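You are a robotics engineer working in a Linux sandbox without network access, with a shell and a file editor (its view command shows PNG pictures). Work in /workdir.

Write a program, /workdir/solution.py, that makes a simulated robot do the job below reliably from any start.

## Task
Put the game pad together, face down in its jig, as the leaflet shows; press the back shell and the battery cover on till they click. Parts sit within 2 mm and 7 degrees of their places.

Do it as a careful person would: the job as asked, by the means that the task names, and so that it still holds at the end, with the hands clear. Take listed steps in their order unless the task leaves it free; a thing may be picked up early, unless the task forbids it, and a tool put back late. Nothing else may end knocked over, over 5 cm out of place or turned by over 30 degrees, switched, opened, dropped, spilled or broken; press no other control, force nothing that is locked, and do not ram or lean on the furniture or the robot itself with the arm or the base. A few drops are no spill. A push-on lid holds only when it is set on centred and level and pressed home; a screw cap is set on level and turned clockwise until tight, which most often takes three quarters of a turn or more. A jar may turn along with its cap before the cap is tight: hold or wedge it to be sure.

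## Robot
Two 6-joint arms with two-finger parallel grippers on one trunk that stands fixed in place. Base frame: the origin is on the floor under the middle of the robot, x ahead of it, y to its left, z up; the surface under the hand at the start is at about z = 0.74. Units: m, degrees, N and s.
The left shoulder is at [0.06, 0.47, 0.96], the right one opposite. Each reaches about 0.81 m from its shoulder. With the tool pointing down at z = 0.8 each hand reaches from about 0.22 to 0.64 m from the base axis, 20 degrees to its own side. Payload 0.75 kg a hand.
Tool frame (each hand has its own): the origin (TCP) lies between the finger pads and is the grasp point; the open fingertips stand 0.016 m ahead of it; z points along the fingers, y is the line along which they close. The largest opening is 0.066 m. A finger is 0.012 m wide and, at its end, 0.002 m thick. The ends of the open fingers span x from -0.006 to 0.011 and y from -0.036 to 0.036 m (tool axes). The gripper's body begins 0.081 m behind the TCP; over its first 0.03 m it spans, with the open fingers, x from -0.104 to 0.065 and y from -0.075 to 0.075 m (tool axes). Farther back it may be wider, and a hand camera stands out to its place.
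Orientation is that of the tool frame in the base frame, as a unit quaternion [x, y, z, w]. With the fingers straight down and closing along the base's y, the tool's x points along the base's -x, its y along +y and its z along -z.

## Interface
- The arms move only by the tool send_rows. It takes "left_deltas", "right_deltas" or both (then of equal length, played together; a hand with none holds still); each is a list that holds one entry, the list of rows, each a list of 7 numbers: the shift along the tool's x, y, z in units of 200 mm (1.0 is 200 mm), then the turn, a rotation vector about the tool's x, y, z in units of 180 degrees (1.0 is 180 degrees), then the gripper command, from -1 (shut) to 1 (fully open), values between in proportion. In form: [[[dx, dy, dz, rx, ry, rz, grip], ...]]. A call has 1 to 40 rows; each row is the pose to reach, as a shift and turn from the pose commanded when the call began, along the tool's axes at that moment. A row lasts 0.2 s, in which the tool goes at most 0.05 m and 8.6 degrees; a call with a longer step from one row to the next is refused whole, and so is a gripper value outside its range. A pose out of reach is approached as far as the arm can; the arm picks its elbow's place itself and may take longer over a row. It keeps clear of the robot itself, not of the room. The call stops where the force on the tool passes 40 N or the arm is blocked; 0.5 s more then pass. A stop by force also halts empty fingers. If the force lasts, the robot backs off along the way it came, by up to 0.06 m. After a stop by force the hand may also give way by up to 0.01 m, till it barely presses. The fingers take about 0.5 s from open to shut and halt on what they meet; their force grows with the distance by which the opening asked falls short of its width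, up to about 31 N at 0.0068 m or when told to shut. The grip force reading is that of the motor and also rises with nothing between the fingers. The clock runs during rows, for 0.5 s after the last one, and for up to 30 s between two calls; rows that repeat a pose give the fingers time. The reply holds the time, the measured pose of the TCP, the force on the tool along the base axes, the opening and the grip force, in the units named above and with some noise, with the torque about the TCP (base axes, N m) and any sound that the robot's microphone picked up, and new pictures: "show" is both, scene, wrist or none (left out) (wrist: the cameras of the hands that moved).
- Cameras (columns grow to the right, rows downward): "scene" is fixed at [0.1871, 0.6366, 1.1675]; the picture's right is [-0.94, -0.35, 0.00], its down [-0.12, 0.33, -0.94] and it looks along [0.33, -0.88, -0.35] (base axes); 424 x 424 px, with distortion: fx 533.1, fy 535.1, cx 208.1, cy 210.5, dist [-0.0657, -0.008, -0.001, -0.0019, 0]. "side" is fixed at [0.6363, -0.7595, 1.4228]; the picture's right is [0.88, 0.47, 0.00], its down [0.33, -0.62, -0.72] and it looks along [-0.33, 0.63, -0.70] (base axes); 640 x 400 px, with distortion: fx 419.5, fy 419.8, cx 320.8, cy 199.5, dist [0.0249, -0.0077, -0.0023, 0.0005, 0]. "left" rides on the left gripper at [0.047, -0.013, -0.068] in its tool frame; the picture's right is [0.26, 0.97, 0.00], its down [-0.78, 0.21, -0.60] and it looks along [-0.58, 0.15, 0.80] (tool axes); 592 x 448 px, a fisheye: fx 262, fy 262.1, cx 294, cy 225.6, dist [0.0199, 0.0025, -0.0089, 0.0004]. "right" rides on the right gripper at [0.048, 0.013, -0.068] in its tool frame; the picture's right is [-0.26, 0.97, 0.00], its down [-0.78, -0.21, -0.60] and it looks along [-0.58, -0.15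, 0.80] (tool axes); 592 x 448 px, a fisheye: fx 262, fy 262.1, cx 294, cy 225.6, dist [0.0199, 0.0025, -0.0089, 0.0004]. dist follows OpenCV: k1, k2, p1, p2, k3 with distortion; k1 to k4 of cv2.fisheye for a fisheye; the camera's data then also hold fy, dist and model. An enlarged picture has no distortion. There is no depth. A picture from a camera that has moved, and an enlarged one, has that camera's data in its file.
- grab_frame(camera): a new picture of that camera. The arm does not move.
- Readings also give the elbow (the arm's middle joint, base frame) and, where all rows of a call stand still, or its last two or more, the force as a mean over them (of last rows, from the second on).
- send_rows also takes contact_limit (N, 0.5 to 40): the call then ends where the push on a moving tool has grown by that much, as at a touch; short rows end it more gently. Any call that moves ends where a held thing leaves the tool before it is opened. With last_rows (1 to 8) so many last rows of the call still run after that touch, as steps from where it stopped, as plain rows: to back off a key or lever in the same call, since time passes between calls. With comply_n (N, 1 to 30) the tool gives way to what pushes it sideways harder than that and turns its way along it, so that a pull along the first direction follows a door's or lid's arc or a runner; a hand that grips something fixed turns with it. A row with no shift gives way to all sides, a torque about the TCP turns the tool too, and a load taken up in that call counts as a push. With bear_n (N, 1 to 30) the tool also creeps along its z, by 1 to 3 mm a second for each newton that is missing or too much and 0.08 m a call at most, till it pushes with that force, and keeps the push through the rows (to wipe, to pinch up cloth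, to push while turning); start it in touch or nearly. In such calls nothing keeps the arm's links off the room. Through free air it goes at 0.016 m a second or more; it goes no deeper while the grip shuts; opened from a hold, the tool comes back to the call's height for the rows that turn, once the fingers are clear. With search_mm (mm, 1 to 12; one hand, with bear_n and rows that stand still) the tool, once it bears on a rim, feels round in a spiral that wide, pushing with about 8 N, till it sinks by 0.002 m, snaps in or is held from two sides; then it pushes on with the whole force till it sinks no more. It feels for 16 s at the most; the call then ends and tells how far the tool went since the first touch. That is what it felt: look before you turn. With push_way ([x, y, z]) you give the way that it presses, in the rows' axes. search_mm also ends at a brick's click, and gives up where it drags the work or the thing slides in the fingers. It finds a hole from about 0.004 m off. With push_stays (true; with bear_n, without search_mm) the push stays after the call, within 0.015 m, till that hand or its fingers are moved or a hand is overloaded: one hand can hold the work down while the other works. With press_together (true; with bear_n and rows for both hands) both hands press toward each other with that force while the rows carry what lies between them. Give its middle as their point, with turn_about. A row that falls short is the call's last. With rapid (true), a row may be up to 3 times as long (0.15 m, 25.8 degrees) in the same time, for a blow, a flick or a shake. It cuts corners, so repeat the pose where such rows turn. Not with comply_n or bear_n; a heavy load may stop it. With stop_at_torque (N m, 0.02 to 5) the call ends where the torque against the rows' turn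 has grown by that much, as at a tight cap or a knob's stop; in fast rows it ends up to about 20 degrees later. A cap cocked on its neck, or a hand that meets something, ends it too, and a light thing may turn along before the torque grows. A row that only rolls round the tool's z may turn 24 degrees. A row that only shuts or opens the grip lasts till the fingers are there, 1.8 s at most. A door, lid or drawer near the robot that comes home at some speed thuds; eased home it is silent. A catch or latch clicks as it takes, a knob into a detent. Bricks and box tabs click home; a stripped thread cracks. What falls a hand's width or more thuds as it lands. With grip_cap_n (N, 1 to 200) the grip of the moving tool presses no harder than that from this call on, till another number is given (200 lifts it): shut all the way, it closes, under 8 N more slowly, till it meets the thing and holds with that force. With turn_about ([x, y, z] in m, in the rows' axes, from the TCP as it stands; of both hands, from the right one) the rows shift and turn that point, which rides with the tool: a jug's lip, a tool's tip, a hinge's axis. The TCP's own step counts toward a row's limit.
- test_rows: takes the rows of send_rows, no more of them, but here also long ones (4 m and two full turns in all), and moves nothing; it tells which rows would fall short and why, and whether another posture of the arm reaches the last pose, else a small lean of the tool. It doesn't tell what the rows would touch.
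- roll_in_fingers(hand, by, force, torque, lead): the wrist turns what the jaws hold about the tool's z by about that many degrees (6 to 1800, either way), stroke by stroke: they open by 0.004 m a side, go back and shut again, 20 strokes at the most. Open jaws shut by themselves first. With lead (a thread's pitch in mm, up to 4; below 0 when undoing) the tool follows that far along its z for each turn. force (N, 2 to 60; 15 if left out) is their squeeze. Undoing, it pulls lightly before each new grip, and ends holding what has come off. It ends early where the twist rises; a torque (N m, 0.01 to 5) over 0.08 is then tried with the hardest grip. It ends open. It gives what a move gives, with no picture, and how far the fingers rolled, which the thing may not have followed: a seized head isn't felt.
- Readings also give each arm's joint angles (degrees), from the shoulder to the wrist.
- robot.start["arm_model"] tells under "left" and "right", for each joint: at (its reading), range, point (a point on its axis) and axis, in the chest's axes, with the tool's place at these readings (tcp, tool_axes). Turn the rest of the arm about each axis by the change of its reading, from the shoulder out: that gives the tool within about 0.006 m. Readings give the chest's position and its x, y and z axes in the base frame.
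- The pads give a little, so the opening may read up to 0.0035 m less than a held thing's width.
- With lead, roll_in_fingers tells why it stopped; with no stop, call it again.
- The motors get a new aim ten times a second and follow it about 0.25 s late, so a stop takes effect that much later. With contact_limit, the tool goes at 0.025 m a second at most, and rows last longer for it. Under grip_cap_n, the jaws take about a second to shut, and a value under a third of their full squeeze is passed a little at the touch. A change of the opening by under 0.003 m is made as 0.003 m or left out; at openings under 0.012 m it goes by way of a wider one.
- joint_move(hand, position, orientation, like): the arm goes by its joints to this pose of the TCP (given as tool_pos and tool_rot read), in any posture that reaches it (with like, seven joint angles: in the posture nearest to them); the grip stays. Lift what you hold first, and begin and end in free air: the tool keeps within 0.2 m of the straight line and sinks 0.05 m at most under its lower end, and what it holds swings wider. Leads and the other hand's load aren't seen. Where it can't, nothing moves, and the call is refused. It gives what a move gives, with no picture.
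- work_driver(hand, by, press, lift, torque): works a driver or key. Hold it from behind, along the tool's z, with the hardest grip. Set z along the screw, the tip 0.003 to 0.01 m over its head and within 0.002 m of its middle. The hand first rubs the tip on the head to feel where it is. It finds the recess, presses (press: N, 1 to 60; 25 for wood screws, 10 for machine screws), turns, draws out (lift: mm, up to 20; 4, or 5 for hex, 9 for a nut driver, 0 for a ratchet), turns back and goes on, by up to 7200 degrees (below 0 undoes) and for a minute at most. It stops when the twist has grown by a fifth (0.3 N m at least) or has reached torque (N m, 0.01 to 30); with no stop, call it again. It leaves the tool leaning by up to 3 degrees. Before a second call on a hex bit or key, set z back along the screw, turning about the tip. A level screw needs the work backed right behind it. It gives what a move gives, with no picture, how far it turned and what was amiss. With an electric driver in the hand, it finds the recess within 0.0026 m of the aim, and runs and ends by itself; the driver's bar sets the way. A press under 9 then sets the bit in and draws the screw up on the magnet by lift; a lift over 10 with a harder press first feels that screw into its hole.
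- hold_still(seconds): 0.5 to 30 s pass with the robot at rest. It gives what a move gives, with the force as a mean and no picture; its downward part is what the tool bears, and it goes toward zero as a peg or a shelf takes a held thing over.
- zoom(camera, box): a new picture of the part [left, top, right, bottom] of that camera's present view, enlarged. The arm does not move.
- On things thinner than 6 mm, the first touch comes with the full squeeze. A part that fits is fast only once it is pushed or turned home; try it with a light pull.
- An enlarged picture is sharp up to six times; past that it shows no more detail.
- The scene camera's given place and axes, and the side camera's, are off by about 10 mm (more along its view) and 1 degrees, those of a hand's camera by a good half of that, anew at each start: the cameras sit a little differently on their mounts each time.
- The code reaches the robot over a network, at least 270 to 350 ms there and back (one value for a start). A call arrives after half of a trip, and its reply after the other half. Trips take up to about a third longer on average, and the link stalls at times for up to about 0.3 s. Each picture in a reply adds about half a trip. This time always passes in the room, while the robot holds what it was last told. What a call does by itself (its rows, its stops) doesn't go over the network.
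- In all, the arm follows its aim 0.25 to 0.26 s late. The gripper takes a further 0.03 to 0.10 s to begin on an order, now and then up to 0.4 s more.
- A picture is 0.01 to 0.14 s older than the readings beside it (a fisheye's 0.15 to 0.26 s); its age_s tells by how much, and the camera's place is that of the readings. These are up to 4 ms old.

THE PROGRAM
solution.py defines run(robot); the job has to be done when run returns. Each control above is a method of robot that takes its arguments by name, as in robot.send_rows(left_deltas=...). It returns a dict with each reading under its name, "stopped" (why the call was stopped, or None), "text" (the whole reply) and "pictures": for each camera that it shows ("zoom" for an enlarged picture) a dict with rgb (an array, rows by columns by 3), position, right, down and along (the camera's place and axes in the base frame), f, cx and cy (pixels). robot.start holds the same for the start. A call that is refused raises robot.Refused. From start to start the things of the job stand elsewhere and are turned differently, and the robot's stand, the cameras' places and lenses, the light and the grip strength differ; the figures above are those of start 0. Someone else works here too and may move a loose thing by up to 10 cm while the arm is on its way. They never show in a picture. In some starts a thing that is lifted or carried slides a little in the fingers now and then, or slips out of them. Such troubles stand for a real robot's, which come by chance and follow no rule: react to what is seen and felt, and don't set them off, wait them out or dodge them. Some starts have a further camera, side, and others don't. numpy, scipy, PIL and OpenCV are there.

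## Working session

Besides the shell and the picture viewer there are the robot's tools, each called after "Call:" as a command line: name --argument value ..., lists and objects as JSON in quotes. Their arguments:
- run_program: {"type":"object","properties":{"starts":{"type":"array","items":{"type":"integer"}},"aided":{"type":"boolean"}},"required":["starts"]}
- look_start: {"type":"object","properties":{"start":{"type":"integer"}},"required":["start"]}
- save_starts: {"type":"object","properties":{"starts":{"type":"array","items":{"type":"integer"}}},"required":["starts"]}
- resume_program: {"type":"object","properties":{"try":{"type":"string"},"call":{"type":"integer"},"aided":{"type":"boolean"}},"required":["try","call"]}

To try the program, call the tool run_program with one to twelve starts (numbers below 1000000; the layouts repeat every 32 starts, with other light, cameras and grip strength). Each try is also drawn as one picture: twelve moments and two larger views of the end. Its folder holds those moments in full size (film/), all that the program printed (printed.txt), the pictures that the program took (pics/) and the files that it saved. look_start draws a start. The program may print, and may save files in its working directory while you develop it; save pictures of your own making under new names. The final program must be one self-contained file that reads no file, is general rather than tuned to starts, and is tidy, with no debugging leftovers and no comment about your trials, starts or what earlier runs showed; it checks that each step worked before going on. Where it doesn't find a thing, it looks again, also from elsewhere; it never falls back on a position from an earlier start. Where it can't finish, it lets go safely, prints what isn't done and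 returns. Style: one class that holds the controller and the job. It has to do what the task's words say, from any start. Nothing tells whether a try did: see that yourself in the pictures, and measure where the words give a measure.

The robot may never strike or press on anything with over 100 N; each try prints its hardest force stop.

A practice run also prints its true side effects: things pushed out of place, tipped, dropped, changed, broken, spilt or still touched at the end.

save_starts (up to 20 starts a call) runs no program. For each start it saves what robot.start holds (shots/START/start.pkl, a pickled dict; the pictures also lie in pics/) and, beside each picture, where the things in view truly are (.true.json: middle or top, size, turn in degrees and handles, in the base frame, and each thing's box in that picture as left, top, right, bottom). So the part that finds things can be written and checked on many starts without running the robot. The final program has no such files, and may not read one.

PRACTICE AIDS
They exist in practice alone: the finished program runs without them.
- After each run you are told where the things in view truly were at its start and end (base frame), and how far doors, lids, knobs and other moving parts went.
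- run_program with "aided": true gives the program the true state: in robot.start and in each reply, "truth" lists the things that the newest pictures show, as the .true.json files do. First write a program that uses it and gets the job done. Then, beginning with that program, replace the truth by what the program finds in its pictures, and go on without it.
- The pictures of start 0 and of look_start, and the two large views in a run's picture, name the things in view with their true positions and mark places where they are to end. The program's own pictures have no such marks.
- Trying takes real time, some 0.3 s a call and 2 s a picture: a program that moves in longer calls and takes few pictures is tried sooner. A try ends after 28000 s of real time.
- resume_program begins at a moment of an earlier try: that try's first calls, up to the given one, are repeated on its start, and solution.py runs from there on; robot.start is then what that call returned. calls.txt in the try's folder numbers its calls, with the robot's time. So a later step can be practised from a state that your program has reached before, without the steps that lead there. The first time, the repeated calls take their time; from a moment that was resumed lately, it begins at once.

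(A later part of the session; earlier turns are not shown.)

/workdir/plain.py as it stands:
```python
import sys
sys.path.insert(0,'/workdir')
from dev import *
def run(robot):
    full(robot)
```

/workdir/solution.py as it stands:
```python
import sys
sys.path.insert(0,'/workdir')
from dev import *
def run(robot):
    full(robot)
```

```bash
cd /workdir && sed -n 1100,1460p core.py; cp plain.py solution.py; cat sm.sh lg.sh
```

```text
        """Fit a part to a picture. The guess and the result's pose are in the base frame."""
        camera = self.camera_pose(view.arm, view.q)
        obstacles = self.finger_obstacles(view) + self.surroundings(part, camera)
        result = self.fit(view, part.shape, part.colour, inv(camera) @ guess, doubt, obstacles, turns)
        if part.kind == 'direction key' and doubt[5, 5] > np.radians(2.5) ** 2:
            turned = result.pose @ flat(yaw=self.cross_turn(view, result.pose, obstacles, doubt[5, 5]))
            result = self.fit(view, part.shape, part.colour, turned, spread(0.5, 0.5, 0.5, 0.3, 0.5), obstacles)
        result.pose = camera @ result.pose
        result.good, result.fair = (result.match > least and result.tone > 0.4 for least in (GOOD_MATCH, FAIR_MATCH))
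        return result

    def sight_base(self, view, task):
        """The pose of what a step's part goes onto, as this picture has it."""
        base = self.base_of(task)
        result = self.sight(view, base, base.pose, spread(0.7, 0.7, 0.7, 0.2, 0.25))
        return result.pose if result.match > 0.6 else base.pose

    def sight_held(self, arm, part, margin=5):
        """Look how the part sits in the hand. Returns the picture, or None if the part is not seen there."""
        part.pose = self.hand_pose(arm) @ arm.held
        if not max(arm.width - 9, 6) < arm.opening < arm.width + 3:
            return None
        view = self.close_up(arm, part, margin)
        hand, best = self.hand_pose(arm), None
        for shift, pivot in [(0, 0), (3, 0), (0, 15), (0, -15), (6, 0), (0, 30), (0, -30)]:
            held = step((0, 0, shift, 0, np.radians(pivot), 0)) @ arm.held
            result = self.sight(view, part, hand @ held, carry_spread(spread(1.5, 0.5, 1.5, 2, 2, pitch=4), held))
            if best is None or result.match > best.match + 0.08 and result.support > best.support + 8:
                best = result
            if best.match > 0.88:
                break
        if best.match > FAIR_MATCH:
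            part.pose, arm.held = best.pose, inv(hand) @ best.pose
            return view

    # ------------------------------------------------------------------------ finding a part

    def easiest_hand(self, point, tilt, arms):
        """The arm and hand pose that reach a point most easily, with about that tilt."""
        options = [(arm, downward(point, heading, leaning), ((leaning - tilt) / 15) ** 2)
                   for arm in arms for heading in range(-90, 91, 15) for leaning in range(0, 45, 5)]
        return min(options, key=lambda option: self.strain(*option[:2]) + option[2])[:2]

    def search_pose(self, view, part):
        """Fit a part that may have fallen and may lie in any way near its supposed place."""
        shape, points = part.shape, surface(part.shape, part.pose)
        place = flat(*(points.min(0) + points.max(0))[:2] / 2, points[:, 2].min(), np.degrees(np.arctan2(*part.pose[1::-1, 0])))
        uneven = self.ground_map(part)[self.footprint(apply(part.pose, self.corners(shape, 8)))].max() > 2
        doubt = spread(4, 4, 4, 10, 12) if uneven else spread(4, 4, 1, 1.5, 12)
        results = [self.sight(view, part, place @ flat(yaw=yaw) @ posture, carry_spread(doubt, posture))
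                   for posture in postures(shape)[:3 if part.kind in TOPPLING else 1]
                   for yaw in range(0, 360, 30 if shape.size[0] < 20 and 45 < lean(posture) < 135 else 90)]
        return max(results, key=lambda result: (result.good, result.support))

    def examine(self, part, task, again):
        """Go to a part that was seen from afar and find its exact pose. Returns whether it is there.

        A place that is examined again is seen from another side, and a fair match will do.
        """
        plan = self.plan(part, task) if lean(part.pose) < TOPPLED and not again else None
        arm, hand = (plan.arm, part.pose @ plan.grip.hand) if plan else self.easiest_hand(part.pose[:3, 3], 10, self.arms)
        if not np.isfinite(self.strain(arm, hand)):
            return False
        self.clear_way(arm)
        arm.grip = FULL_OPENING
        lift = self.needed_lift(self.ground_map(part), hand, FULL_OPENING, FULL_OPENING) + 15
        self.travel(arm, flat(z=max(lift, 35 + part.shape.size[0] / 4)) @ hand)
        view = self.close_up(arm, part, 12)
        turns = {'rubber': (0, 90), 'board': (0, 180)}.get(part.kind, (0,))
        result = self.sight(view, part, part.pose, spread(4, 4, 1, 0.4, 45 if part.kind == 'direction key' else 6), turns)
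        if not result.good or result.match < 0.95:
            other = self.search_pose(view, part)
            if (other.good, other.support) > (result.good, 1.1 * result.support + 4):
                result = other
        found = (result.good or again and part.plausible and result.fair) and surface(part.shape, result.pose)[:, 2].min() > self.table - 4
        if found:
            part.pose = result.pose
        return found

    def candidates(self, kind):
        """Where a part of that kind may lie, the likeliest first. It looks round ever more widely."""
        known = [part for part in self.parts if part.kind == kind]
        yield from known[:1]
        yield from self.unknown_parts([self.look_down(self.busy)], [kind])[:2]
        for shift in VIEW_SHIFTS:
            for arm in sorted(self.arms, key=lambda arm: arm is not self.busy):
                self.clear_way(arm)
                yield from self.unknown_parts(self.overviews(arm, shift), [kind])[:3]
            yield from known[1:]
            known = []

    def locate(self, task):
        """Find a loose part for the step, and put it first among the known ones."""
        tried = []
        for part in self.candidates(task.kind):
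            self.forget(part)
            visits = sum(norm(part.pose[:2, 3] - place) < 10 for place in tried)
            tried.append(part.pose[:2, 3])
            with suppress(Unreachable):
                if visits < 3 and self.examine(part, task, visits > 0):
                    self.parts = [part] + [other for other in self.parts if not self.same(part, other)]
                    return part
        raise RuntimeError(f'no {task.kind} is to be found')

    def forget(self, part):
        self.parts = [other for other in self.parts if other is not part]

    def look_down(self, arm):
        """Rise from where the hand is and take a wide picture."""
        arm.grip = FULL_OPENING
        self.travel(arm, self.easiest_hand((*self.hand_pose(arm)[:2, 3], self.table + 130), 5, [arm])[1], 130)
        return self.photograph(arm)

    # ------------------------------------------------------------------------ handling

    def clear_way(self, arm):
        self.busy = arm
        for other in self.arms:
            if other is not arm and other.side * self.hand_pose(other)[1, 3] < 300:
                self.park(other)

    def align(self, arm, goal, points, across, upright):
        """Nudge the hand until the points that ride with it are where the goal pose has them."""
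        carried = apply(inv(goal), points)
        for attempt in range(8):
            errors = apply(self.hand_pose(arm), carried) - points
            slack = 1 + attempt / 7
            if abs(errors[:, 2].mean()) > upright * slack:
                self.creep(arm, goal, points.mean(0), [SHOULDER, *WRIST])
            elif norm(errors[:, :2], axis=1).max() > across * slack:
                self.creep(arm, goal, points.mean(0), WRIST)
            else:
                break

    def pick_up(self, part, plan):
        """Grip the part and lift it. Returns whether it is in the hand."""
        arm, grip = plan.arm, plan.grip
        self.clear_way(arm)
        arm.grip = min(grip.width + PICK_GAP, FULL_OPENING)
        goal = part.pose @ grip.hand
        self.travel(arm, flat(z=surface(part.shape, part.pose)[:, 2].max() + 4 - lowest_tip(goal)) @ goal)
        result = self.sight(self.close_up(arm, part, 6), part, part.pose, spread(1.5, 1.5, 1, 0.4, 1.5 + 2 * (part.kind == 'direction key')))
        if not result.fair:
            return False
        part.pose = result.pose
        goal = part.pose @ grip.hand
        self.move(arm, goal, pace=4)
        self.align(arm, goal, goal[None, :3, 3], 1.0, 0.9)
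        if grip.level == 0:
            self.creep(arm, flat(z=-1.5) @ goal, goal[:3, 3] - (0, 0, 1.5), [SHOULDER, *WRIST], touching=True)
        arm.held, arm.width = inv(self.hand_pose(arm)) @ part.pose, grip.width
        arm.held[1, 3] = inv(grip.hand)[1, 3]
        self.set_grip(arm, 0, grip_cap_n=grip.force)
        self.clicked = False
        self.move(arm, flat(z=15) @ self.hand_pose(arm), pace=6)
        return self.sight_held(arm, part) is not None

    def carry(self, arm, part, goal):
        """Take the held part to a hand pose, low over what lies between, so that it would not fall far."""
        here = self.hand_pose(arm)
        hands = np.array([here, *self.line(arm, here, goal, 22)])
        ground = cv2.dilate(self.ground_map(part).clip(6).astype(np.float32), disc(20))
        grid = np.mgrid[-0.5:0.5:7j, -0.5:0.5:3j, 0:1:2j].reshape(3, -1).T * part.shape.size
        lifts = self.needed_lift(ground, hands, arm.width, arm.width, apply(arm.held, grid))
        heights = np.minimum(hands[:, 2, 3] + lifts + 12, self.table + CROSSING)
        hands[:, 2, 3] = ndimage.uniform_filter1d(ndimage.maximum_filter1d(heights, 3), 3)
        try:
            self.move(arm, *hands, goal)
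        except Unreachable:
            self.travel(arm, goal)

    def release(self, arm):
        arm.grip = min(arm.width + RELEASE_GAP, FULL_OPENING)
        self.send(arm, [arm.aim] * 3)
        self.move(arm, flat(z=22) @ self.hand_pose(arm), pace=6)

    def lay_down(self, arm, part, place):
        """Lay the held part on the table, unless it is lost on the way."""
        self.carry(arm, part, flat(z=8) @ place @ inv(arm.held))
        carried = arm.held
        if self.sight_held(arm, part) is None and arm.opening < max(arm.width - 9, 6):
            return
        if not np.isfinite(self.strain(arm, place @ inv(arm.held), 15)):
            place = place @ inv(carried) @ arm.held
            place[2, 3] += self.table - surface(part.shape, place)[:, 2].min()
        goal = place @ inv(arm.held)
        lift = max(0, self.needed_lift(self.height_map(part, 0), goal, arm.width, arm.width))
        self.move(arm, flat(z=lift - 0.5) @ goal, pace=3, touching=True)
        part.pose = place
        self.release(arm)

    def put_back(self, arm, part):
        """Lay down what the hand still holds. If it has lost the part, suppose that to lie below it."""
        if arm.grip > 0:
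            return
        self.send(arm, [arm.aim] * 4)
        if arm.opening > 6:
            places = self.spare_places(part)
            hands = places @ inv(arm.held)
            costs = (self.strain(arm, hands, 12) + self.crowding(part, hands, arm.width, RELEASE_GAP, 20)
                     + norm(places[:, :3, 3] - part.pose[:3, 3], axis=1) / 100)
            self.lay_down(arm, part, places[costs.argmin()])
        if arm.grip == 0:
            part.pose[2, 3] = self.table + np.median(self.ground_map(part)[self.footprint(surface(part.shape, part.pose))])

    def insert(self, arm, part, task):
        """Carry the held part to its seat and probe till it engages. Returns the seat if it has."""
        ends = np.array([(side * 0.4 * part.shape.size[0], 0, 0) for side in (1, -1)])
        seat, drift = None, np.zeros(2)
        for attempt in range(10):
            if seat is None:
                seat = self.best_seat(arm, part, task)
                if seat is None:
                    return None
                self.carry(arm, part, flat(z=task.entry + 7) @ self.base_of(task).pose @ seat @ inv(arm.held))
            view = self.sight_held(arm, part, 20)
            if view is None:
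                return None
            target = self.sight_base(view, task) @ seat
            goal = target @ inv(arm.held)
            lift = max(0, self.needed_lift(self.height_map(part, 0), goal, arm.width, min(arm.width + RELEASE_GAP, FULL_OPENING)))
            if lift > task.entry - 2 or not np.isfinite(self.strain(arm, goal, 15)):
                seat = None
                continue
            mouth, probe = flat(z=task.entry + 2), flat(z=max(lift, task.entry - 3))
            if norm(difference(self.hand_pose(arm), goal)[3:]) > np.radians(1.5):
                self.move(arm, flat(z=task.entry + 5) @ goal, pace=5)
            self.align(arm, mouth @ goal, apply(mouth @ target, ends), 0.55, 1.0)
            self.creep(arm, probe @ goal, (probe @ target)[:3, 3], [SHOULDER, *WRIST], True, min(2.5 * attempt, 4), drift)
            *aside, height = (self.hand_pose(arm) @ arm.held - target)[:3, 3]
            drift = np.clip(drift + np.multiply(aside, 0.7 if attempt else 1.3), -4, 4)
            if height < task.entry - 1.2:
                if height > lift + 1.5:
                    self.move(arm, flat(z=lift + 0.3) @ goal, pace=2, touching=True)
                self.sight_held(arm, part)
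                if apply(inv(target) @ part.pose, ends)[:, 2].max() < task.entry - 1:
                    return seat
            self.move(arm, flat(z=task.entry + 6) @ goal, pace=5)

    def press(self, spot, force=None):
        """Press straight down on a spot with shut fingers: with that force, or else lightly. Returns the arm."""
        arm, hand = self.easiest_hand(spot, 0, self.arms)
        hand = hand @ flat(-3 * min(1, (180 - lean(hand)) / 10))
        if force:
            hand = flat(*(3 * (arm.shoulder - spot) / norm(arm.shoulder - spot))[:2]) @ hand
        hand = flat(z=spot[2] - lowest_tip(hand)) @ hand
        self.clear_way(arm)
        arm.grip = 0
        self.travel(arm, flat(z=8) @ hand)
        over = flat(z=2.5) @ hand
        self.align(arm, over, over[None, :3, 3], 1.2, 1.2)
        if force:
            down = arm.aim[:3, :3].T @ (0, 0, -1)
            self.send(arm, [arm.aim] * 16, bear_n=force, push_way=down.tolist())
            self.take_aim(arm)
        else:
            self.creep(arm, flat(z=-3) @ hand, hand[:3, 3] - (0, 0, 3), [SHOULDER, *WRIST], touching=True)
        self.move(arm, flat(z=12) @ self.hand_pose(arm), pace=10, touching=True)
        arm.grip = FULL_OPENING
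        self.move(arm, flat(z=25) @ hand)
        return arm

    def seating(self, arm, part, task, seat):
        """Look at a part that was let go. Returns its pose relative to the seat, or None if it is not there."""
        view = self.close_up(arm, part, 20)
        target = self.sight_base(view, task) @ seat
        result, other = (self.sight(view, part, guess, spread(0.7, 0.7, 0.8, 2, 1.5)) for guess in (target, part.pose))
        if (other.good, other.support) > (result.good, result.support + 4):
            result = other
        offset = inv(target) @ result.pose
        if result.fair and norm(offset[:2, 3]) < 2.5:
            part.pose = result.pose
            return offset

    def settle(self, arm, part, task, seat):
        """Check that the part that was let go lies in its seat, and press it home. Returns whether it is in."""
        spots = np.array(PRESS_SPOTS[KINDS[part.kind][0]], float)
        for attempt in range(6):
            offset = self.seating(arm, part, task, seat)
            if offset is None:
                return False
            rises = (apply(offset, spots) - spots)[:, 2]
            latched = self.clicked or not task.clicks
            if latched and rises.max() < 1.3 + 0.3 * attempt and lean(offset) < 5 + 0.7 * attempt:
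                return True
            spot = spots[0 if not latched and rises.max() < rises[0] + 1 else rises.argmax()]
            arm = self.press(apply(part.pose, spot), None if latched else min(20 + 3 * attempt, 30))
        return False

    def bring(self, part, task):
        """Take the part one stage toward its seat. Returns the seat if the part was let go in it."""
        plan = self.plan(part, task)
        if plan is None:
            raise RuntimeError(f'the {task.kind} lies where it cannot be gripped')
        with suppress(Unreachable, self.robot.Refused):
            if self.pick_up(part, plan):
                if plan.spare is not None:
                    self.lay_down(plan.arm, part, plan.spare)
                elif (seat := self.insert(plan.arm, part, task)) is not None:
                    self.release(plan.arm)
                    return seat
        self.put_back(plan.arm, part)

    def taken_seat(self, part, task):
        """The seat in which the part lies already, or None."""
        for seat in self.seats(task):
            offset = difference(self.base_of(task).pose @ seat, part.pose)
            if norm(offset[:2]) < 2 and offset[2] < task.entry - 1 and norm(offset[3:]) < np.radians(9):
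                return seat

    def install(self, task):
        """Do one step of the leaflet."""
        seat = None
        for _ in range(12):
            with suppress(Unreachable):
                part = self.locate(task)
                seat = self.taken_seat(part, task) if seat is None else None
                if seat is None:
                    seat = self.bring(part, task)
                if seat is not None and self.settle(self.busy, part, task, seat):
                    self.forget(part)
                    part.pose = self.base_of(task).pose @ seat
                    self.fitted.append(part)
                    return
        raise RuntimeError(f'the {task.kind} does not go into its place')

    def withdraw(self, arm):
        """Let go of what the hand still holds, close above the ground, and take the hand clear."""
        with suppress(Unreachable, self.robot.Refused):
            if arm.grip == 0 and arm.opening > 6:
                hand = self.hand_pose(arm)
                lift = self.needed_lift(self.ground_map(None), hand, arm.width, arm.width)
                self.move(arm, flat(z=min(0, lift + 10)) @ hand, pace=6, touching=True)
                self.release(arm)
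        with suppress(Unreachable, self.robot.Refused):
            arm.grip = FULL_OPENING
            self.park(arm)

    def assemble(self):
        """Do the whole job, or as much of it as can be done."""
        try:
            self.prepare()
            for task in STEPS:
                self.install(task)
            print('The game pad is assembled.')
        except (RuntimeError, self.robot.Refused) as trouble:
            print(f'Stopped, as {trouble}. Not fitted:', ', '.join(task.kind for task in STEPS[len(self.fitted):]))
        for arm in self.arms:
            self.withdraw(arm)


def run(robot):
    GamePadAssembler(robot).assemble()
for r in runs/$1*; do echo -n "#### $r $(tail -1 $r/printed.txt | cut -c1-100)"; sed -n '/=====/,$p' $r/log.txt | grep -v "stops so far: ., the hardest at .. N'.$" | grep -E "=====|False|TEXT|PRESS|SEARCH_POSE|spare|none|None|SEATING|PROBE" | awk '/=====/{printf " |%s ",substr($4,1,4);r=0;next} /PROBE.*stir/{printf "s";next} /PROBE/{printf "p";next} /heard: snap/{printf "*";next} /PRESS/{printf ($4=="None"?"t":"P");next} /spare/{if(!r)printf "R";r=1;next} /SEATING True/{printf ".";next} {printf " <%s>",substr($0,1,70)}' | tr -s ' '; echo; done
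sed -n '/=====/,$p' runs/$1*/log.txt | grep -vE "${2:-  mv|  cr|  drift|fit[0-9]|SET_GRIP [1-9]}" | cut -c1-${3:-150}
```

Call:
run_program --starts '[43,33,3,4,14,34,37,38,39,40,41,42]'

```text
start 43: the program ran to its end; ended at 1036 s after 430 calls; force stops 0; side effects: none; picture: runs/030_start43/film.png
truly, at the start (base frame, m): orange pad button middle [0.402, 0.014, 0.746], turned -110.0 degrees; cream pad button middle [0.288, -0.069, 0.746], turned -142.0 degrees; cream pad button middle [0.362, -0.046, 0.746], turned 33.0 degrees; orange pad button middle [0.439, -0.158, 0.746], turned -93.0 degrees; direction key middle [0.59, 0.014, 0.746], turned -89.0 degrees; start key strip middle [0.336, 0.031, 0.745], turned 95.0 degrees; contact rubber middle [0.52, 0.249, 0.756], turned -99.0 degrees; contact rubber middle [0.508, 0.174, 0.756], turned -99.0 degrees; pad circuit board middle [0.574, 0.202, 0.758], turned -99.0 degrees; battery pack middle [0.357, 0.126, 0.744], turned 141.0 degrees; back shell middle [0.564, -0.205, 0.749], turned 90.0 degrees; battery cover middle [0.348, -0.14, 0.746], turned 107.0 degrees; front shell middle [0.475, 0.0, 0.759], turned -90.0 degrees; alcohol bottle middle [0.375, -0.382, 0.783], turned -80.0 degrees; polish bottle middle [0.3, -0.382, 0.776], turned -95.0 degrees; ribbed rest middle [0.545, 0.207, 0.747], turned -99.0 degrees
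truly, at the end (base frame, m): orange pad button middle [0.463, -0.042, 0.753], turned -92.0 degrees; cream pad button middle [0.487, -0.042, 0.753], turned -85.0 degrees; cream pad button middle [0.475, -0.054, 0.753], turned 85.0 degrees; orange pad button middle [0.475, -0.03, 0.753], turned -153.0 degrees; direction key middle [0.475, 0.042, 0.753], turned -180.0 degrees; start key strip middle [0.469, 0.0, 0.753], turned 90.0 degrees; contact rubber middle [0.475, 0.042, 0.761], turned 180.0 degrees; contact rubber middle [0.475, -0.042, 0.761], turned -90.0 degrees; pad circuit board middle [0.475, 0.0, 0.766], turned -90.0 degrees; battery pack middle [0.475, 0.0, 0.778], turned -90.0 degrees; back shell middle [0.475, 0.0, 0.768], turned 90.0 degrees; battery cover middle [0.475, 0.0, 0.779], turned 90.0 degrees; polish bottle middle [0.3, -0.382, 0.776], turned -95.0 degrees; alcohol bottle middle [0.375, -0.382, 0.783], turned -80.0 degrees; swab tube middle [0.455, -0.381, 0.783], turned -85.0 degrees; yellow lead middle [0.372, 0.481, 0.743]
done 1027.3

start 33: the program ran to its end; ended at 913 s after 397 calls; force stops 0; side effects: none; picture: runs/030_start33/film.png
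truly, at the start (base frame, m): orange pad button middle [0.426, -0.303, 0.746], turned 79.0 degrees; cream pad button middle [0.382, -0.089, 0.746], turned 119.0 degrees; cream pad button middle [0.407, -0.209, 0.746], turned -23.0 degrees; orange pad button middle [0.683, -0.296, 0.746], turned 16.0 degrees; direction key middle [0.467, 0.002, 0.746], turned -24.0 degrees; start key strip middle [0.579, -0.268, 0.745], turned -152.0 degrees; contact rubber middle [0.532, 0.175, 0.756], turned -83.0 degrees; contact rubber middle [0.541, 0.099, 0.756], turned -83.0 degrees; pad circuit board middle [0.597, 0.144, 0.758], turned -83.0 degrees; battery pack middle [0.487, -0.076, 0.744], turned 93.0 degrees; back shell middle [0.485, -0.207, 0.749], turned 90.0 degrees; battery cover middle [0.587, -0.357, 0.746], turned -32.0 degrees; polish bottle middle [0.4, -0.482, 0.776], turned -95.0 degrees; alcohol bottle middle [0.475, -0.482, 0.783], turned -80.0 degrees; swab tube middle [0.555, -0.481, 0.783], turned -85.0 degrees; front shell middle [0.575, -0.1, 0.759], turned -90.0 degrees
truly, at the end (base frame, m): orange pad button middle [0.575, -0.13, 0.753], turned 123.0 degrees; cream pad button middle [0.575, -0.154, 0.753], turned 166.0 degrees; cream pad button middle [0.587, -0.142, 0.753], turned -30.0 degrees; orange pad button middle [0.563, -0.142, 0.753], turned 74.0 degrees; direction key middle [0.575, -0.058, 0.753], turned 0.0 degrees; start key strip middle [0.569, -0.1, 0.753], turned -90.0 degrees; contact rubber middle [0.575, -0.058, 0.761], turned 180.0 degrees; contact rubber middle [0.574, -0.142, 0.761], turned 90.0 degrees; pad circuit board middle [0.574, -0.1, 0.766], turned -90.0 degrees; battery pack middle [0.575, -0.1, 0.778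], turned 90.0 degrees; back shell middle [0.575, -0.1, 0.768], turned 90.0 degrees; battery cover middle [0.575, -0.1, 0.779], turned 90.0 degrees; polish bottle middle [0.4, -0.482, 0.776], turned -95.0 degrees; yellow lead middle [0.472, 0.381, 0.743]; alcohol bottle middle [0.475, -0.482, 0.783], turned -80.0 degrees; swab tube middle [0.555, -0.481, 0.783], turned -85.0 degrees
done 903.7

start 3: the program ran to its end; ended at 1340 s after 578 calls; force stops 7, the hardest at 40 N; side effects: none; picture: runs/030_start3/film.png
truly, at the start (base frame, m): orange pad button middle [0.588, 0.037, 0.746], turned 149.0 degrees; cream pad button middle [0.671, -0.364, 0.746], turned -62.0 degrees; cream pad button middle [0.351, -0.114, 0.746], turned -8.0 degrees; orange pad button middle [0.422, -0.236, 0.746], turned -84.0 degrees; direction key middle [0.403, 0.134, 0.746], turned 104.0 degrees; start key strip middle [0.602, -0.138, 0.745], turned -158.0 degrees; contact rubber middle [0.501, 0.185, 0.756], turned -78.0 degrees; contact rubber middle [0.518, 0.111, 0.756], turned -78.0 degrees; pad circuit board middle [0.569, 0.161, 0.758], turned -78.0 degrees; battery pack middle [0.403, -0.3, 0.744], turned 35.0 degrees; back shell middle [0.537, -0.281, 0.749], turned 4.0 degrees; battery cover middle [0.412, 0.056, 0.746], turned 126.0 degrees; front shell middle [0.525, -0.1, 0.759], turned -90.0 degrees; alcohol bottle middle [0.425, -0.482, 0.783], turned -80.0 degrees; polish bottle middle [0.35, -0.482, 0.776], turned -95.0 degrees; swab tube middle [0.505, -0.481, 0.783], turned -85.0 degrees
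truly, at the end (base frame, m): orange pad button middle [0.513, -0.142, 0.753], turned 115.0 degrees; cream pad button middle [0.525, -0.154, 0.753], turned -75.0 degrees; cream pad button middle [0.537, -0.142, 0.753], turned -7.0 degrees; orange pad button middle [0.525, -0.13, 0.753], turned -75.0 degrees; direction key middle [0.525, -0.058, 0.753], turned 90.0 degrees; start key strip middle [0.519, -0.1, 0.753], turned -90.0 degrees; contact rubber middle [0.525, -0.058, 0.761], turned 180.0 degrees; contact rubber middle [0.525, -0.142, 0.761], turned -90.0 degrees; pad circuit board middle [0.525, -0.1, 0.766], turned -90.0 degrees; battery pack middle [0.525, -0.1, 0.778], turned 90.0 degrees; back shell middle [0.525, -0.1, 0.768], turned 90.0 degrees; battery cover middle [0.525, -0.1, 0.779], turned 90.0 degrees; polish bottle middle [0.35, -0.482, 0.776], turned -95.0 degrees; yellow lead middle [0.422, 0.381, 0.743]; alcohol bottle middle [0.425, -0.482, 0.783], turned -80.0 degrees; swab tube middle [0.505, -0.481, 0.783], turned -85.0 degrees
done 1331.0

start 4: the program ran to its end; ended at 1001 s after 401 calls; force stops 0; side effects: none; picture: runs/030_start4/film.png
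truly, at the start (base frame, m): orange pad button middle [0.331, -0.084, 0.746], turned 38.0 degrees; cream pad button middle [0.341, -0.278, 0.746], turned 30.0 degrees; cream pad button middle [0.305, -0.001, 0.746], turned 51.0 degrees; orange pad button middle [0.374, -0.169, 0.746], turned 15.0 degrees; direction key middle [0.358, 0.132, 0.746], turned 106.0 degrees; start key strip middle [0.323, -0.034, 0.745], turned -171.0 degrees; contact rubber middle [0.463, 0.213, 0.756], turned -89.0 degrees; contact rubber middle [0.464, 0.137, 0.756], turned -89.0 degrees; pad circuit board middle [0.525, 0.176, 0.758], turned -89.0 degrees; battery pack middle [0.383, 0.006, 0.744], turned -136.0 degrees; back shell middle [0.471, -0.25, 0.749], turned 97.0 degrees; battery cover middle [0.568, -0.013, 0.746], turned 47.0 degrees; ribbed rest middle [0.495, 0.175, 0.747], turned -89.0 degrees; front shell middle [0.475, -0.05, 0.759], turned -90.0 degrees; alcohol bottle middle [0.375, -0.432, 0.783], turned -80.0 degrees; polish bottle middle [0.3, -0.432, 0.776], turned -95.0 degrees
truly, at the end (base frame, m): orange pad button middle [0.475, -0.08, 0.753], turned -4.0 degrees; cream pad button middle [0.487, -0.092, 0.753], turned 147.0 degrees; cream pad button middle [0.475, -0.104, 0.753], turned 62.0 degrees; orange pad button middle [0.463, -0.092, 0.753], turned 46.0 degrees; direction key middle [0.475, -0.008, 0.753], turned 0.0 degrees; start key strip middle [0.469, -0.05, 0.753], turned 90.0 degrees; contact rubber middle [0.475, -0.008, 0.761], turned -180.0 degrees; contact rubber middle [0.475, -0.092, 0.761], turned -90.0 degrees; pad circuit board middle [0.475, -0.05, 0.766], turned -90.0 degrees; battery pack middle [0.476, -0.05, 0.778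], turned -90.0 degrees; back shell middle [0.475, -0.05, 0.768], turned 90.0 degrees; battery cover middle [0.475, -0.05, 0.779], turned 90.0 degrees; polish bottle middle [0.3, -0.432, 0.776], turned -95.0 degrees; alcohol bottle middle [0.375, -0.432, 0.783], turned -80.0 degrees; yellow lead middle [0.372, 0.431, 0.743]; swab tube middle [0.455, -0.431, 0.783], turned -85.0 degrees
done 991.5

start 14: the program ran to its end; ended at 942 s after 388 calls; force stops 0; side effects: none; picture: runs/030_start14/film.png
truly, at the start (base frame, m): orange pad button middle [0.398, -0.016, 0.746], turned -64.0 degrees; cream pad button middle [0.372, -0.096, 0.746], turned 138.0 degrees; cream pad button middle [0.386, 0.016, 0.746], turned 94.0 degrees; orange pad button middle [0.297, -0.124, 0.746], turned -133.0 degrees; direction key middle [0.505, 0.386, 0.746], turned 116.0 degrees; start key strip middle [0.299, 0.083, 0.745], turned -178.0 degrees; contact rubber middle [0.489, 0.296, 0.756], turned -90.0 degrees; contact rubber middle [0.489, 0.22, 0.756], turned -90.0 degrees; pad circuit board middle [0.55, 0.258, 0.758], turned -90.0 degrees; battery pack middle [0.391, 0.204, 0.744], turned 69.0 degrees; back shell middle [0.529, -0.127, 0.749], turned 29.0 degrees; battery cover middle [0.392, -0.169, 0.746], turned -88.0 degrees; ribbed rest middle [0.52, 0.258, 0.747], turned -90.0 degrees; yellow plug middle [0.484, 0.497, 0.746], turned -90.0 degrees; front shell middle [0.475, 0.05, 0.759], turned -90.0 degrees; yellow lead middle [0.372, 0.531, 0.743]
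truly, at the end (base frame, m): orange pad button middle [0.463, 0.008, 0.753], turned -15.0 degrees; cream pad button middle [0.487, 0.008, 0.753], turned 148.0 degrees; cream pad button middle [0.475, -0.004, 0.753], turned 94.0 degrees; orange pad button middle [0.475, 0.02, 0.753], turned -114.0 degrees; direction key middle [0.475, 0.092, 0.753], turned 0.0 degrees; start key strip middle [0.469, 0.05, 0.753], turned -90.0 degrees; contact rubber middle [0.475, 0.092, 0.761], turned -180.0 degrees; contact rubber middle [0.476, 0.008, 0.761], turned -90.0 degrees; pad circuit board middle [0.475, 0.05, 0.766], turned -90.0 degrees; battery pack middle [0.475, 0.05, 0.778], turned 91.0 degrees; back shell middle [0.475, 0.05, 0.768], turned 91.0 degrees; battery cover middle [0.475, 0.05, 0.779], turned -89.0 degrees; polish bottle middle [0.3, -0.332, 0.776], turned -95.0 degrees; alcohol bottle middle [0.375, -0.332, 0.783], turned -80.0 degrees; swab tube middle [0.455, -0.331, 0.783], turned -85.0 degrees; contact spray can middle [0.535, -0.33, 0.792], turned -105.0 degrees
done 933.7

start 34: the program ran to its end; ended at 978 s after 414 calls; force stops 0; side effects: none; picture: runs/030_start34/film.png
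truly, at the start (base frame, m): orange pad button middle [0.359, -0.017, 0.746], turned 171.0 degrees; cream pad button middle [0.395, 0.028, 0.746], turned -18.0 degrees; cream pad button middle [0.289, -0.125, 0.746], turned -164.0 degrees; orange pad button middle [0.397, -0.112, 0.746], turned 178.0 degrees; direction key middle [0.342, -0.08, 0.746], turned 138.0 degrees; start key strip middle [0.602, 0.076, 0.745], turned -114.0 degrees; contact rubber middle [0.468, 0.215, 0.756], turned -84.0 degrees; contact rubber middle [0.477, 0.139, 0.756], turned -84.0 degrees; pad circuit board middle [0.533, 0.184, 0.758], turned -84.0 degrees; battery pack middle [0.363, 0.123, 0.744], turned 73.0 degrees; back shell middle [0.402, -0.248, 0.749], turned 169.0 degrees; battery cover middle [0.587, -0.324, 0.746], turned -16.0 degrees; front shell middle [0.475, -0.05, 0.759], turned -90.0 degrees; ribbed rest middle [0.503, 0.18, 0.747], turned -84.0 degrees; yellow lead middle [0.372, 0.431, 0.743]; yellow plug middle [0.484, 0.397, 0.746], turned -90.0 degrees
truly, at the end (base frame, m): orange pad button middle [0.463, -0.092, 0.753], turned -176.0 degrees; cream pad button middle [0.475, -0.104, 0.753], turned -91.0 degrees; cream pad button middle [0.487, -0.092, 0.753], turned -80.0 degrees; orange pad button middle [0.475, -0.08, 0.753], turned 150.0 degrees; direction key middle [0.475, -0.008, 0.753], turned 90.0 degrees; start key strip middle [0.469, -0.05, 0.753], turned 90.0 degrees; contact rubber middle [0.475, -0.091, 0.761], turned -90.0 degrees; contact rubber middle [0.475, -0.008, 0.761], turned -180.0 degrees; pad circuit board middle [0.474, -0.049, 0.766], turned -90.0 degrees; battery pack middle [0.475, -0.05, 0.778], turned 90.0 degrees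; back shell middle [0.475, -0.05, 0.768], turned -90.0 degrees; battery cover middle [0.475, -0.05, 0.779], turned 90.0 degrees; polish bottle middle [0.3, -0.432, 0.776], turned -95.0 degrees; alcohol bottle middle [0.375, -0.432, 0.783], turned -80.0 degrees; yellow lead middle [0.372, 0.431, 0.743]; swab tube middle [0.455, -0.431, 0.783], turned -85.0 degrees
done 969.3

start 37: the program ran to its end; ended at 821 s after 340 calls; force stops 0; side effects: none; picture: runs/030_start37/film.png
truly, at the start (base frame, m): orange pad button middle [0.436, 0.048, 0.746], turned -137.0 degrees; cream pad button middle [0.292, -0.162, 0.746], turned -65.0 degrees; cream pad button middle [0.424, -0.38, 0.746], turned 78.0 degrees; orange pad button middle [0.533, -0.123, 0.746], turned -171.0 degrees; direction key middle [0.359, -0.156, 0.746], turned -31.0 degrees; start key strip middle [0.596, -0.129, 0.745], turned -70.0 degrees; contact rubber middle [0.509, 0.171, 0.756], turned -91.0 degrees; contact rubber middle [0.508, 0.095, 0.756], turned -91.0 degrees; pad circuit board middle [0.569, 0.133, 0.758], turned -91.0 degrees; battery pack middle [0.352, -0.002, 0.744], turned 8.0 degrees; back shell middle [0.574, -0.334, 0.749], turned 106.0 degrees; battery cover middle [0.476, -0.279, 0.746], turned -4.0 degrees; front shell middle [0.475, -0.1, 0.759], turned -90.0 degrees; swab tube middle [0.455, -0.481, 0.783], turned -85.0 degrees; alcohol bottle middle [0.375, -0.482, 0.783], turned -80.0 degrees; contact spray can middle [0.535, -0.48, 0.792], turned -105.0 degrees
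truly, at the end (base frame, m): orange pad button middle [0.475, -0.13, 0.753], turned 149.0 degrees; cream pad button middle [0.487, -0.142, 0.753], turned -153.0 degrees; cream pad button middle [0.475, -0.154, 0.753], turned 80.0 degrees; orange pad button middle [0.463, -0.142, 0.753], turned -140.0 degrees; direction key middle [0.475, -0.058, 0.753], turned 0.0 degrees; start key strip middle [0.469, -0.1, 0.753], turned -89.0 degrees; contact rubber middle [0.475, -0.058, 0.761], turned 180.0 degrees; contact rubber middle [0.475, -0.142, 0.761], turned -90.0 degrees; pad circuit board middle [0.475, -0.1, 0.766], turned -90.0 degrees; battery pack middle [0.475, -0.1, 0.778], turned -90.0 degrees; back shell middle [0.475, -0.1, 0.768], turned -90.0 degrees; battery cover middle [0.475, -0.1, 0.779], turned 90.0 degrees; yellow lead middle [0.372, 0.381, 0.743]; polish bottle middle [0.3, -0.482, 0.776], turned -95.0 degrees; alcohol bottle middle [0.375, -0.482, 0.783], turned -80.0 degrees; yellow plug middle [0.484, 0.347, 0.746], turned -90.0 degrees
done 812.6

start 38: the program ran to its end; ended at 848 s after 345 calls; force stops 0; side effects: none; picture: runs/030_start38/film.png
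truly, at the start (base frame, m): orange pad button middle [0.355, -0.115, 0.746], turned 148.0 degrees; cream pad button middle [0.376, 0.181, 0.746], turned -37.0 degrees; cream pad button middle [0.292, -0.064, 0.746], turned -71.0 degrees; orange pad button middle [0.291, -0.105, 0.746], turned -25.0 degrees; direction key middle [0.342, 0.044, 0.746], turned 159.0 degrees; start key strip middle [0.444, 0.148, 0.745], turned 91.0 degrees; contact rubber middle [0.516, 0.256, 0.756], turned -88.0 degrees; contact rubber middle [0.52, 0.18, 0.756], turned -88.0 degrees; pad circuit board middle [0.579, 0.22, 0.758], turned -88.0 degrees; battery pack middle [0.573, 0.055, 0.744], turned -10.0 degrees; back shell middle [0.492, -0.276, 0.749], turned 152.0 degrees; battery cover middle [0.403, 0.244, 0.746], turned 131.0 degrees; front shell middle [0.475, 0.0, 0.759], turned -90.0 degrees; alcohol bottle middle [0.375, -0.382, 0.783], turned -80.0 degrees; polish bottle middle [0.3, -0.382, 0.776], turned -95.0 degrees; swab tube middle [0.455, -0.381, 0.783], turned -85.0 degrees
truly, at the end (base frame, m): orange pad button middle [0.463, -0.042, 0.753], turned 164.0 degrees; cream pad button middle [0.475, -0.054, 0.753], turned 10.0 degrees; cream pad button middle [0.487, -0.042, 0.753], turned -89.0 degrees; orange pad button middle [0.475, -0.03, 0.753], turned -116.0 degrees; direction key middle [0.475, 0.042, 0.753], turned 90.0 degrees; start key strip middle [0.469, 0.0, 0.753], turned 90.0 degrees; contact rubber middle [0.475, 0.042, 0.761], turned 180.0 degrees; contact rubber middle [0.475, -0.042, 0.761], turned -90.0 degrees; pad circuit board middle [0.475, 0.0, 0.766], turned -90.0 degrees; battery pack middle [0.475, 0.0, 0.778], turned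 -90.0 degrees; back shell middle [0.475, 0.0, 0.768], turned -90.0 degrees; battery cover middle [0.475, 0.0, 0.779], turned 90.0 degrees; polish bottle middle [0.3, -0.382, 0.776], turned -95.0 degrees; alcohol bottle middle [0.375, -0.382, 0.783], turned -80.0 degrees; swab tube middle [0.455, -0.381, 0.783], turned -85.0 degrees; yellow lead middle [0.372, 0.481, 0.743]
done 838.6

start 39: the program ran to its end; ended at 111 s after 60 calls; force stops 0; side effects: none; picture: runs/030_start39/film.png
truly, at the start (base frame, m): orange pad button middle [0.505, 0.112, 0.746], turned 178.0 degrees; cream pad button middle [0.333, -0.236, 0.746], turned 41.0 degrees; cream pad button middle [0.391, -0.039, 0.746], turned -168.0 degrees; orange pad button middle [0.603, -0.141, 0.746], turned -92.0 degrees; direction key middle [0.398, 0.035, 0.746], turned -11.0 degrees; start key strip middle [0.334, -0.077, 0.745], turned 116.0 degrees; contact rubber middle [0.371, 0.192, 0.756], turned -92.0 degrees; contact rubber middle [0.368, 0.116, 0.756], turned -92.0 degrees; pad circuit board middle [0.43, 0.152, 0.758], turned -92.0 degrees; battery pack middle [0.57, -0.021, 0.744], turned 65.0 degrees; back shell middle [0.403, -0.306, 0.749], turned -13.0 degrees; battery cover middle [0.527, -0.188, 0.746], turned 88.0 degrees; ribbed rest middle [0.4, 0.153, 0.747], turned -92.0 degrees; front shell middle [0.475, -0.05, 0.759], turned -90.0 degrees; yellow plug middle [0.484, 0.397, 0.746], turned -90.0 degrees; yellow lead middle [0.372, 0.431, 0.743]
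truly, at the end (base frame, m): orange pad button middle [0.505, 0.112, 0.746], turned 178.0 degrees; cream pad button middle [0.333, -0.236, 0.746], turned 41.0 degrees; cream pad button middle [0.391, -0.039, 0.746], turned -168.0 degrees; orange pad button middle [0.603, -0.141, 0.746], turned -92.0 degrees; direction key middle [0.398, 0.035, 0.746], turned -11.0 degrees; start key strip middle [0.334, -0.077, 0.745], turned 116.0 degrees; contact rubber middle [0.371, 0.192, 0.756], turned -92.0 degrees; contact rubber middle [0.368, 0.116, 0.756], turned -92.0 degrees; pad circuit board middle [0.43, 0.152, 0.758], turned -92.0 degrees; battery pack middle [0.57, -0.021, 0.744], turned 65.0 degrees; back shell middle [0.403, -0.306, 0.749], turned -13.0 degrees; battery cover middle [0.527, -0.188, 0.746], turned 88.0 degrees; alcohol bottle middle [0.375, -0.432, 0.783], turned -80.0 degrees; polish bottle middle [0.3, -0.432, 0.776], turned -95.0 degrees; swab tube middle [0.455, -0.431, 0.783], turned -85.0 degrees; front shell middle [0.475, -0.05, 0.759], turned -90.0 degrees
FAILED the left camera does not get a clear view of the front shell 109.9

start 40: the program ran to its end; ended at 1002 s after 414 calls; force stops 0; side effects: none; picture: runs/030_start40/film.png
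truly, at the start (base frame, m): orange pad button middle [0.519, -0.125, 0.746], turned 160.0 degrees; cream pad button middle [0.551, -0.171, 0.746], turned -175.0 degrees; cream pad button middle [0.433, 0.012, 0.746], turned -153.0 degrees; orange pad button middle [0.482, 0.152, 0.746], turned 76.0 degrees; direction key middle [0.444, -0.065, 0.746], turned -105.0 degrees; start key strip middle [0.349, 0.017, 0.745], turned 78.0 degrees; contact rubber middle [0.552, 0.254, 0.756], turned -93.0 degrees; contact rubber middle [0.549, 0.178, 0.756], turned -93.0 degrees; pad circuit board middle [0.611, 0.213, 0.758], turned -93.0 degrees; battery pack middle [0.363, 0.153, 0.744], turned -157.0 degrees; back shell middle [0.616, -0.143, 0.749], turned 91.0 degrees; battery cover middle [0.39, -0.158, 0.746], turned 175.0 degrees; ribbed rest middle [0.581, 0.215, 0.747], turned -93.0 degrees; front shell middle [0.525, 0.0, 0.759], turned -90.0 degrees; yellow lead middle [0.422, 0.481, 0.743]; yellow plug middle [0.534, 0.447, 0.746], turned -90.0 degrees
truly, at the end (base frame, m): orange pad button middle [0.513, -0.041, 0.753], turned 176.0 degrees; cream pad button middle [0.525, -0.054, 0.753], turned -175.0 degrees; cream pad button middle [0.537, -0.042, 0.753], turned -90.0 degrees; orange pad button middle [0.525, -0.03, 0.753], turned 15.0 degrees; direction key middle [0.525, 0.042, 0.753], turned -89.0 degrees; start key strip middle [0.519, 0.0, 0.753], turned 89.0 degrees; contact rubber middle [0.525, 0.042, 0.761], turned 180.0 degrees; contact rubber middle [0.525, -0.041, 0.761], turned -90.0 degrees; pad circuit board middle [0.524, 0.001, 0.766], turned -90.0 degrees; battery pack middle [0.525, 0.0, 0.778], turned 90.0 degrees; back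 shell middle [0.525, 0.0, 0.768], turned 90.0 degrees; battery cover middle [0.525, 0.0, 0.779], turned -90.0 degrees; polish bottle middle [0.35, -0.382, 0.776], turned -95.0 degrees; alcohol bottle middle [0.425, -0.382, 0.783], turned -80.0 degrees; swab tube middle [0.505, -0.381, 0.783], turned -85.0 degrees; yellow lead middle [0.422, 0.481, 0.743]
done 992.6

start 41: the program ran to its end; ended at 917 s after 369 calls; force stops 0; side effects: none; picture: runs/030_start41/film.png
truly, at the start (base frame, m): orange pad button middle [0.342, 0.035, 0.746], turned 94.0 degrees; cream pad button middle [0.401, -0.093, 0.746], turned -21.0 degrees; cream pad button middle [0.325, -0.032, 0.746], turned 127.0 degrees; orange pad button middle [0.351, -0.222, 0.746], turned -109.0 degrees; direction key middle [0.393, -0.176, 0.746], turned 76.0 degrees; start key strip middle [0.37, -0.04, 0.745], turned 47.0 degrees; contact rubber middle [0.502, 0.17, 0.756], turned -86.0 degrees; contact rubber middle [0.507, 0.094, 0.756], turned -86.0 degrees; pad circuit board middle [0.565, 0.136, 0.758], turned -86.0 degrees; battery pack middle [0.378, 0.196, 0.744], turned -38.0 degrees; back shell middle [0.545, -0.264, 0.749], turned 53.0 degrees; battery cover middle [0.578, -0.02, 0.746], turned -140.0 degrees; front shell middle [0.475, -0.05, 0.759], turned -90.0 degrees; ribbed rest middle [0.535, 0.134, 0.747], turned -86.0 degrees; yellow lead middle [0.372, 0.431, 0.743]; yellow plug middle [0.484, 0.397, 0.746], turned -90.0 degrees
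truly, at the end (base frame, m): orange pad button middle [0.475, -0.08, 0.753], turned 55.0 degrees; cream pad button middle [0.487, -0.092, 0.753], turned 20.0 degrees; cream pad button middle [0.475, -0.104, 0.753], turned 145.0 degrees; orange pad button middle [0.463, -0.092, 0.753], turned -33.0 degrees; direction key middle [0.475, -0.008, 0.753], turned 0.0 degrees; start key strip middle [0.469, -0.05, 0.753], turned -91.0 degrees; contact rubber middle [0.475, -0.008, 0.761], turned -180.0 degrees; contact rubber middle [0.475, -0.092, 0.761], turned -90.0 degrees; pad circuit board middle [0.474, -0.049, 0.766], turned -90.0 degrees; battery pack middle [0.475, -0.05, 0.778], turned -90.0 degrees; back shell middle [0.475, -0.05, 0.768], turned 90.0 degrees; battery cover middle [0.475, -0.05, 0.779], turned -90.0 degrees; polish bottle middle [0.3, -0.432, 0.776], turned -95.0 degrees; alcohol bottle middle [0.375, -0.432, 0.783], turned -80.0 degrees; yellow lead middle [0.372, 0.431, 0.743]; swab tube middle [0.455, -0.431, 0.783], turned -85.0 degrees
done 907.5

start 42: the program ran to its end; ended at 837 s after 352 calls; force stops 0; side effects: none; picture: runs/030_start42/film.png
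truly, at the start (base frame, m): orange pad button middle [0.333, -0.306, 0.746], turned -36.0 degrees; cream pad button middle [0.605, -0.249, 0.746], turned -89.0 degrees; cream pad button middle [0.391, -0.373, 0.746], turned -147.0 degrees; orange pad button middle [0.386, -0.091, 0.746], turned 171.0 degrees; direction key middle [0.378, -0.046, 0.746], turned -174.0 degrees; start key strip middle [0.388, -0.289, 0.745], turned 98.0 degrees; contact rubber middle [0.514, 0.162, 0.756], turned -89.0 degrees; contact rubber middle [0.516, 0.086, 0.756], turned -89.0 degrees; pad circuit board middle [0.576, 0.125, 0.758], turned -89.0 degrees; battery pack middle [0.305, 0.054, 0.744], turned -28.0 degrees; back shell middle [0.504, -0.269, 0.749], turned -174.0 degrees; battery cover middle [0.381, 0.069, 0.746], turned -35.0 degrees; swab tube middle [0.455, -0.481, 0.783], turned -85.0 degrees; contact spray can middle [0.535, -0.48, 0.792], turned -105.0 degrees; alcohol bottle middle [0.375, -0.482, 0.783], turned -80.0 degrees; front shell middle [0.475, -0.1, 0.759], turned -90.0 degrees
truly, at the end (base frame, m): orange pad button middle [0.475, -0.13, 0.753], turned -30.0 degrees; cream pad button middle [0.475, -0.154, 0.753], turned -38.0 degrees; cream pad button middle [0.487, -0.142, 0.753], turned -174.0 degrees; orange pad button middle [0.463, -0.142, 0.753], turned -160.0 degrees; direction key middle [0.475, -0.058, 0.753], turned -180.0 degrees; start key strip middle [0.469, -0.1, 0.753], turned 90.0 degrees; contact rubber middle [0.476, -0.058, 0.761], turned 180.0 degrees; contact rubber middle [0.475, -0.142, 0.761], turned -90.0 degrees; pad circuit board middle [0.475, -0.1, 0.766], turned -90.0 degrees; battery pack middle [0.475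, -0.1, 0.778], turned -90.0 degrees; back shell middle [0.475, -0.1, 0.768], turned -90.0 degrees; battery cover middle [0.475, -0.1, 0.779], turned -90.0 degrees; polish bottle middle [0.3, -0.482, 0.776], turned -95.0 degrees; alcohol bottle middle [0.375, -0.482, 0.783], turned -80.0 degrees; yellow plug middle [0.484, 0.347, 0.746], turned -90.0 degrees; swab tube middle [0.455, -0.481, 0.783], turned -85.0 degrees
done 828.5
```

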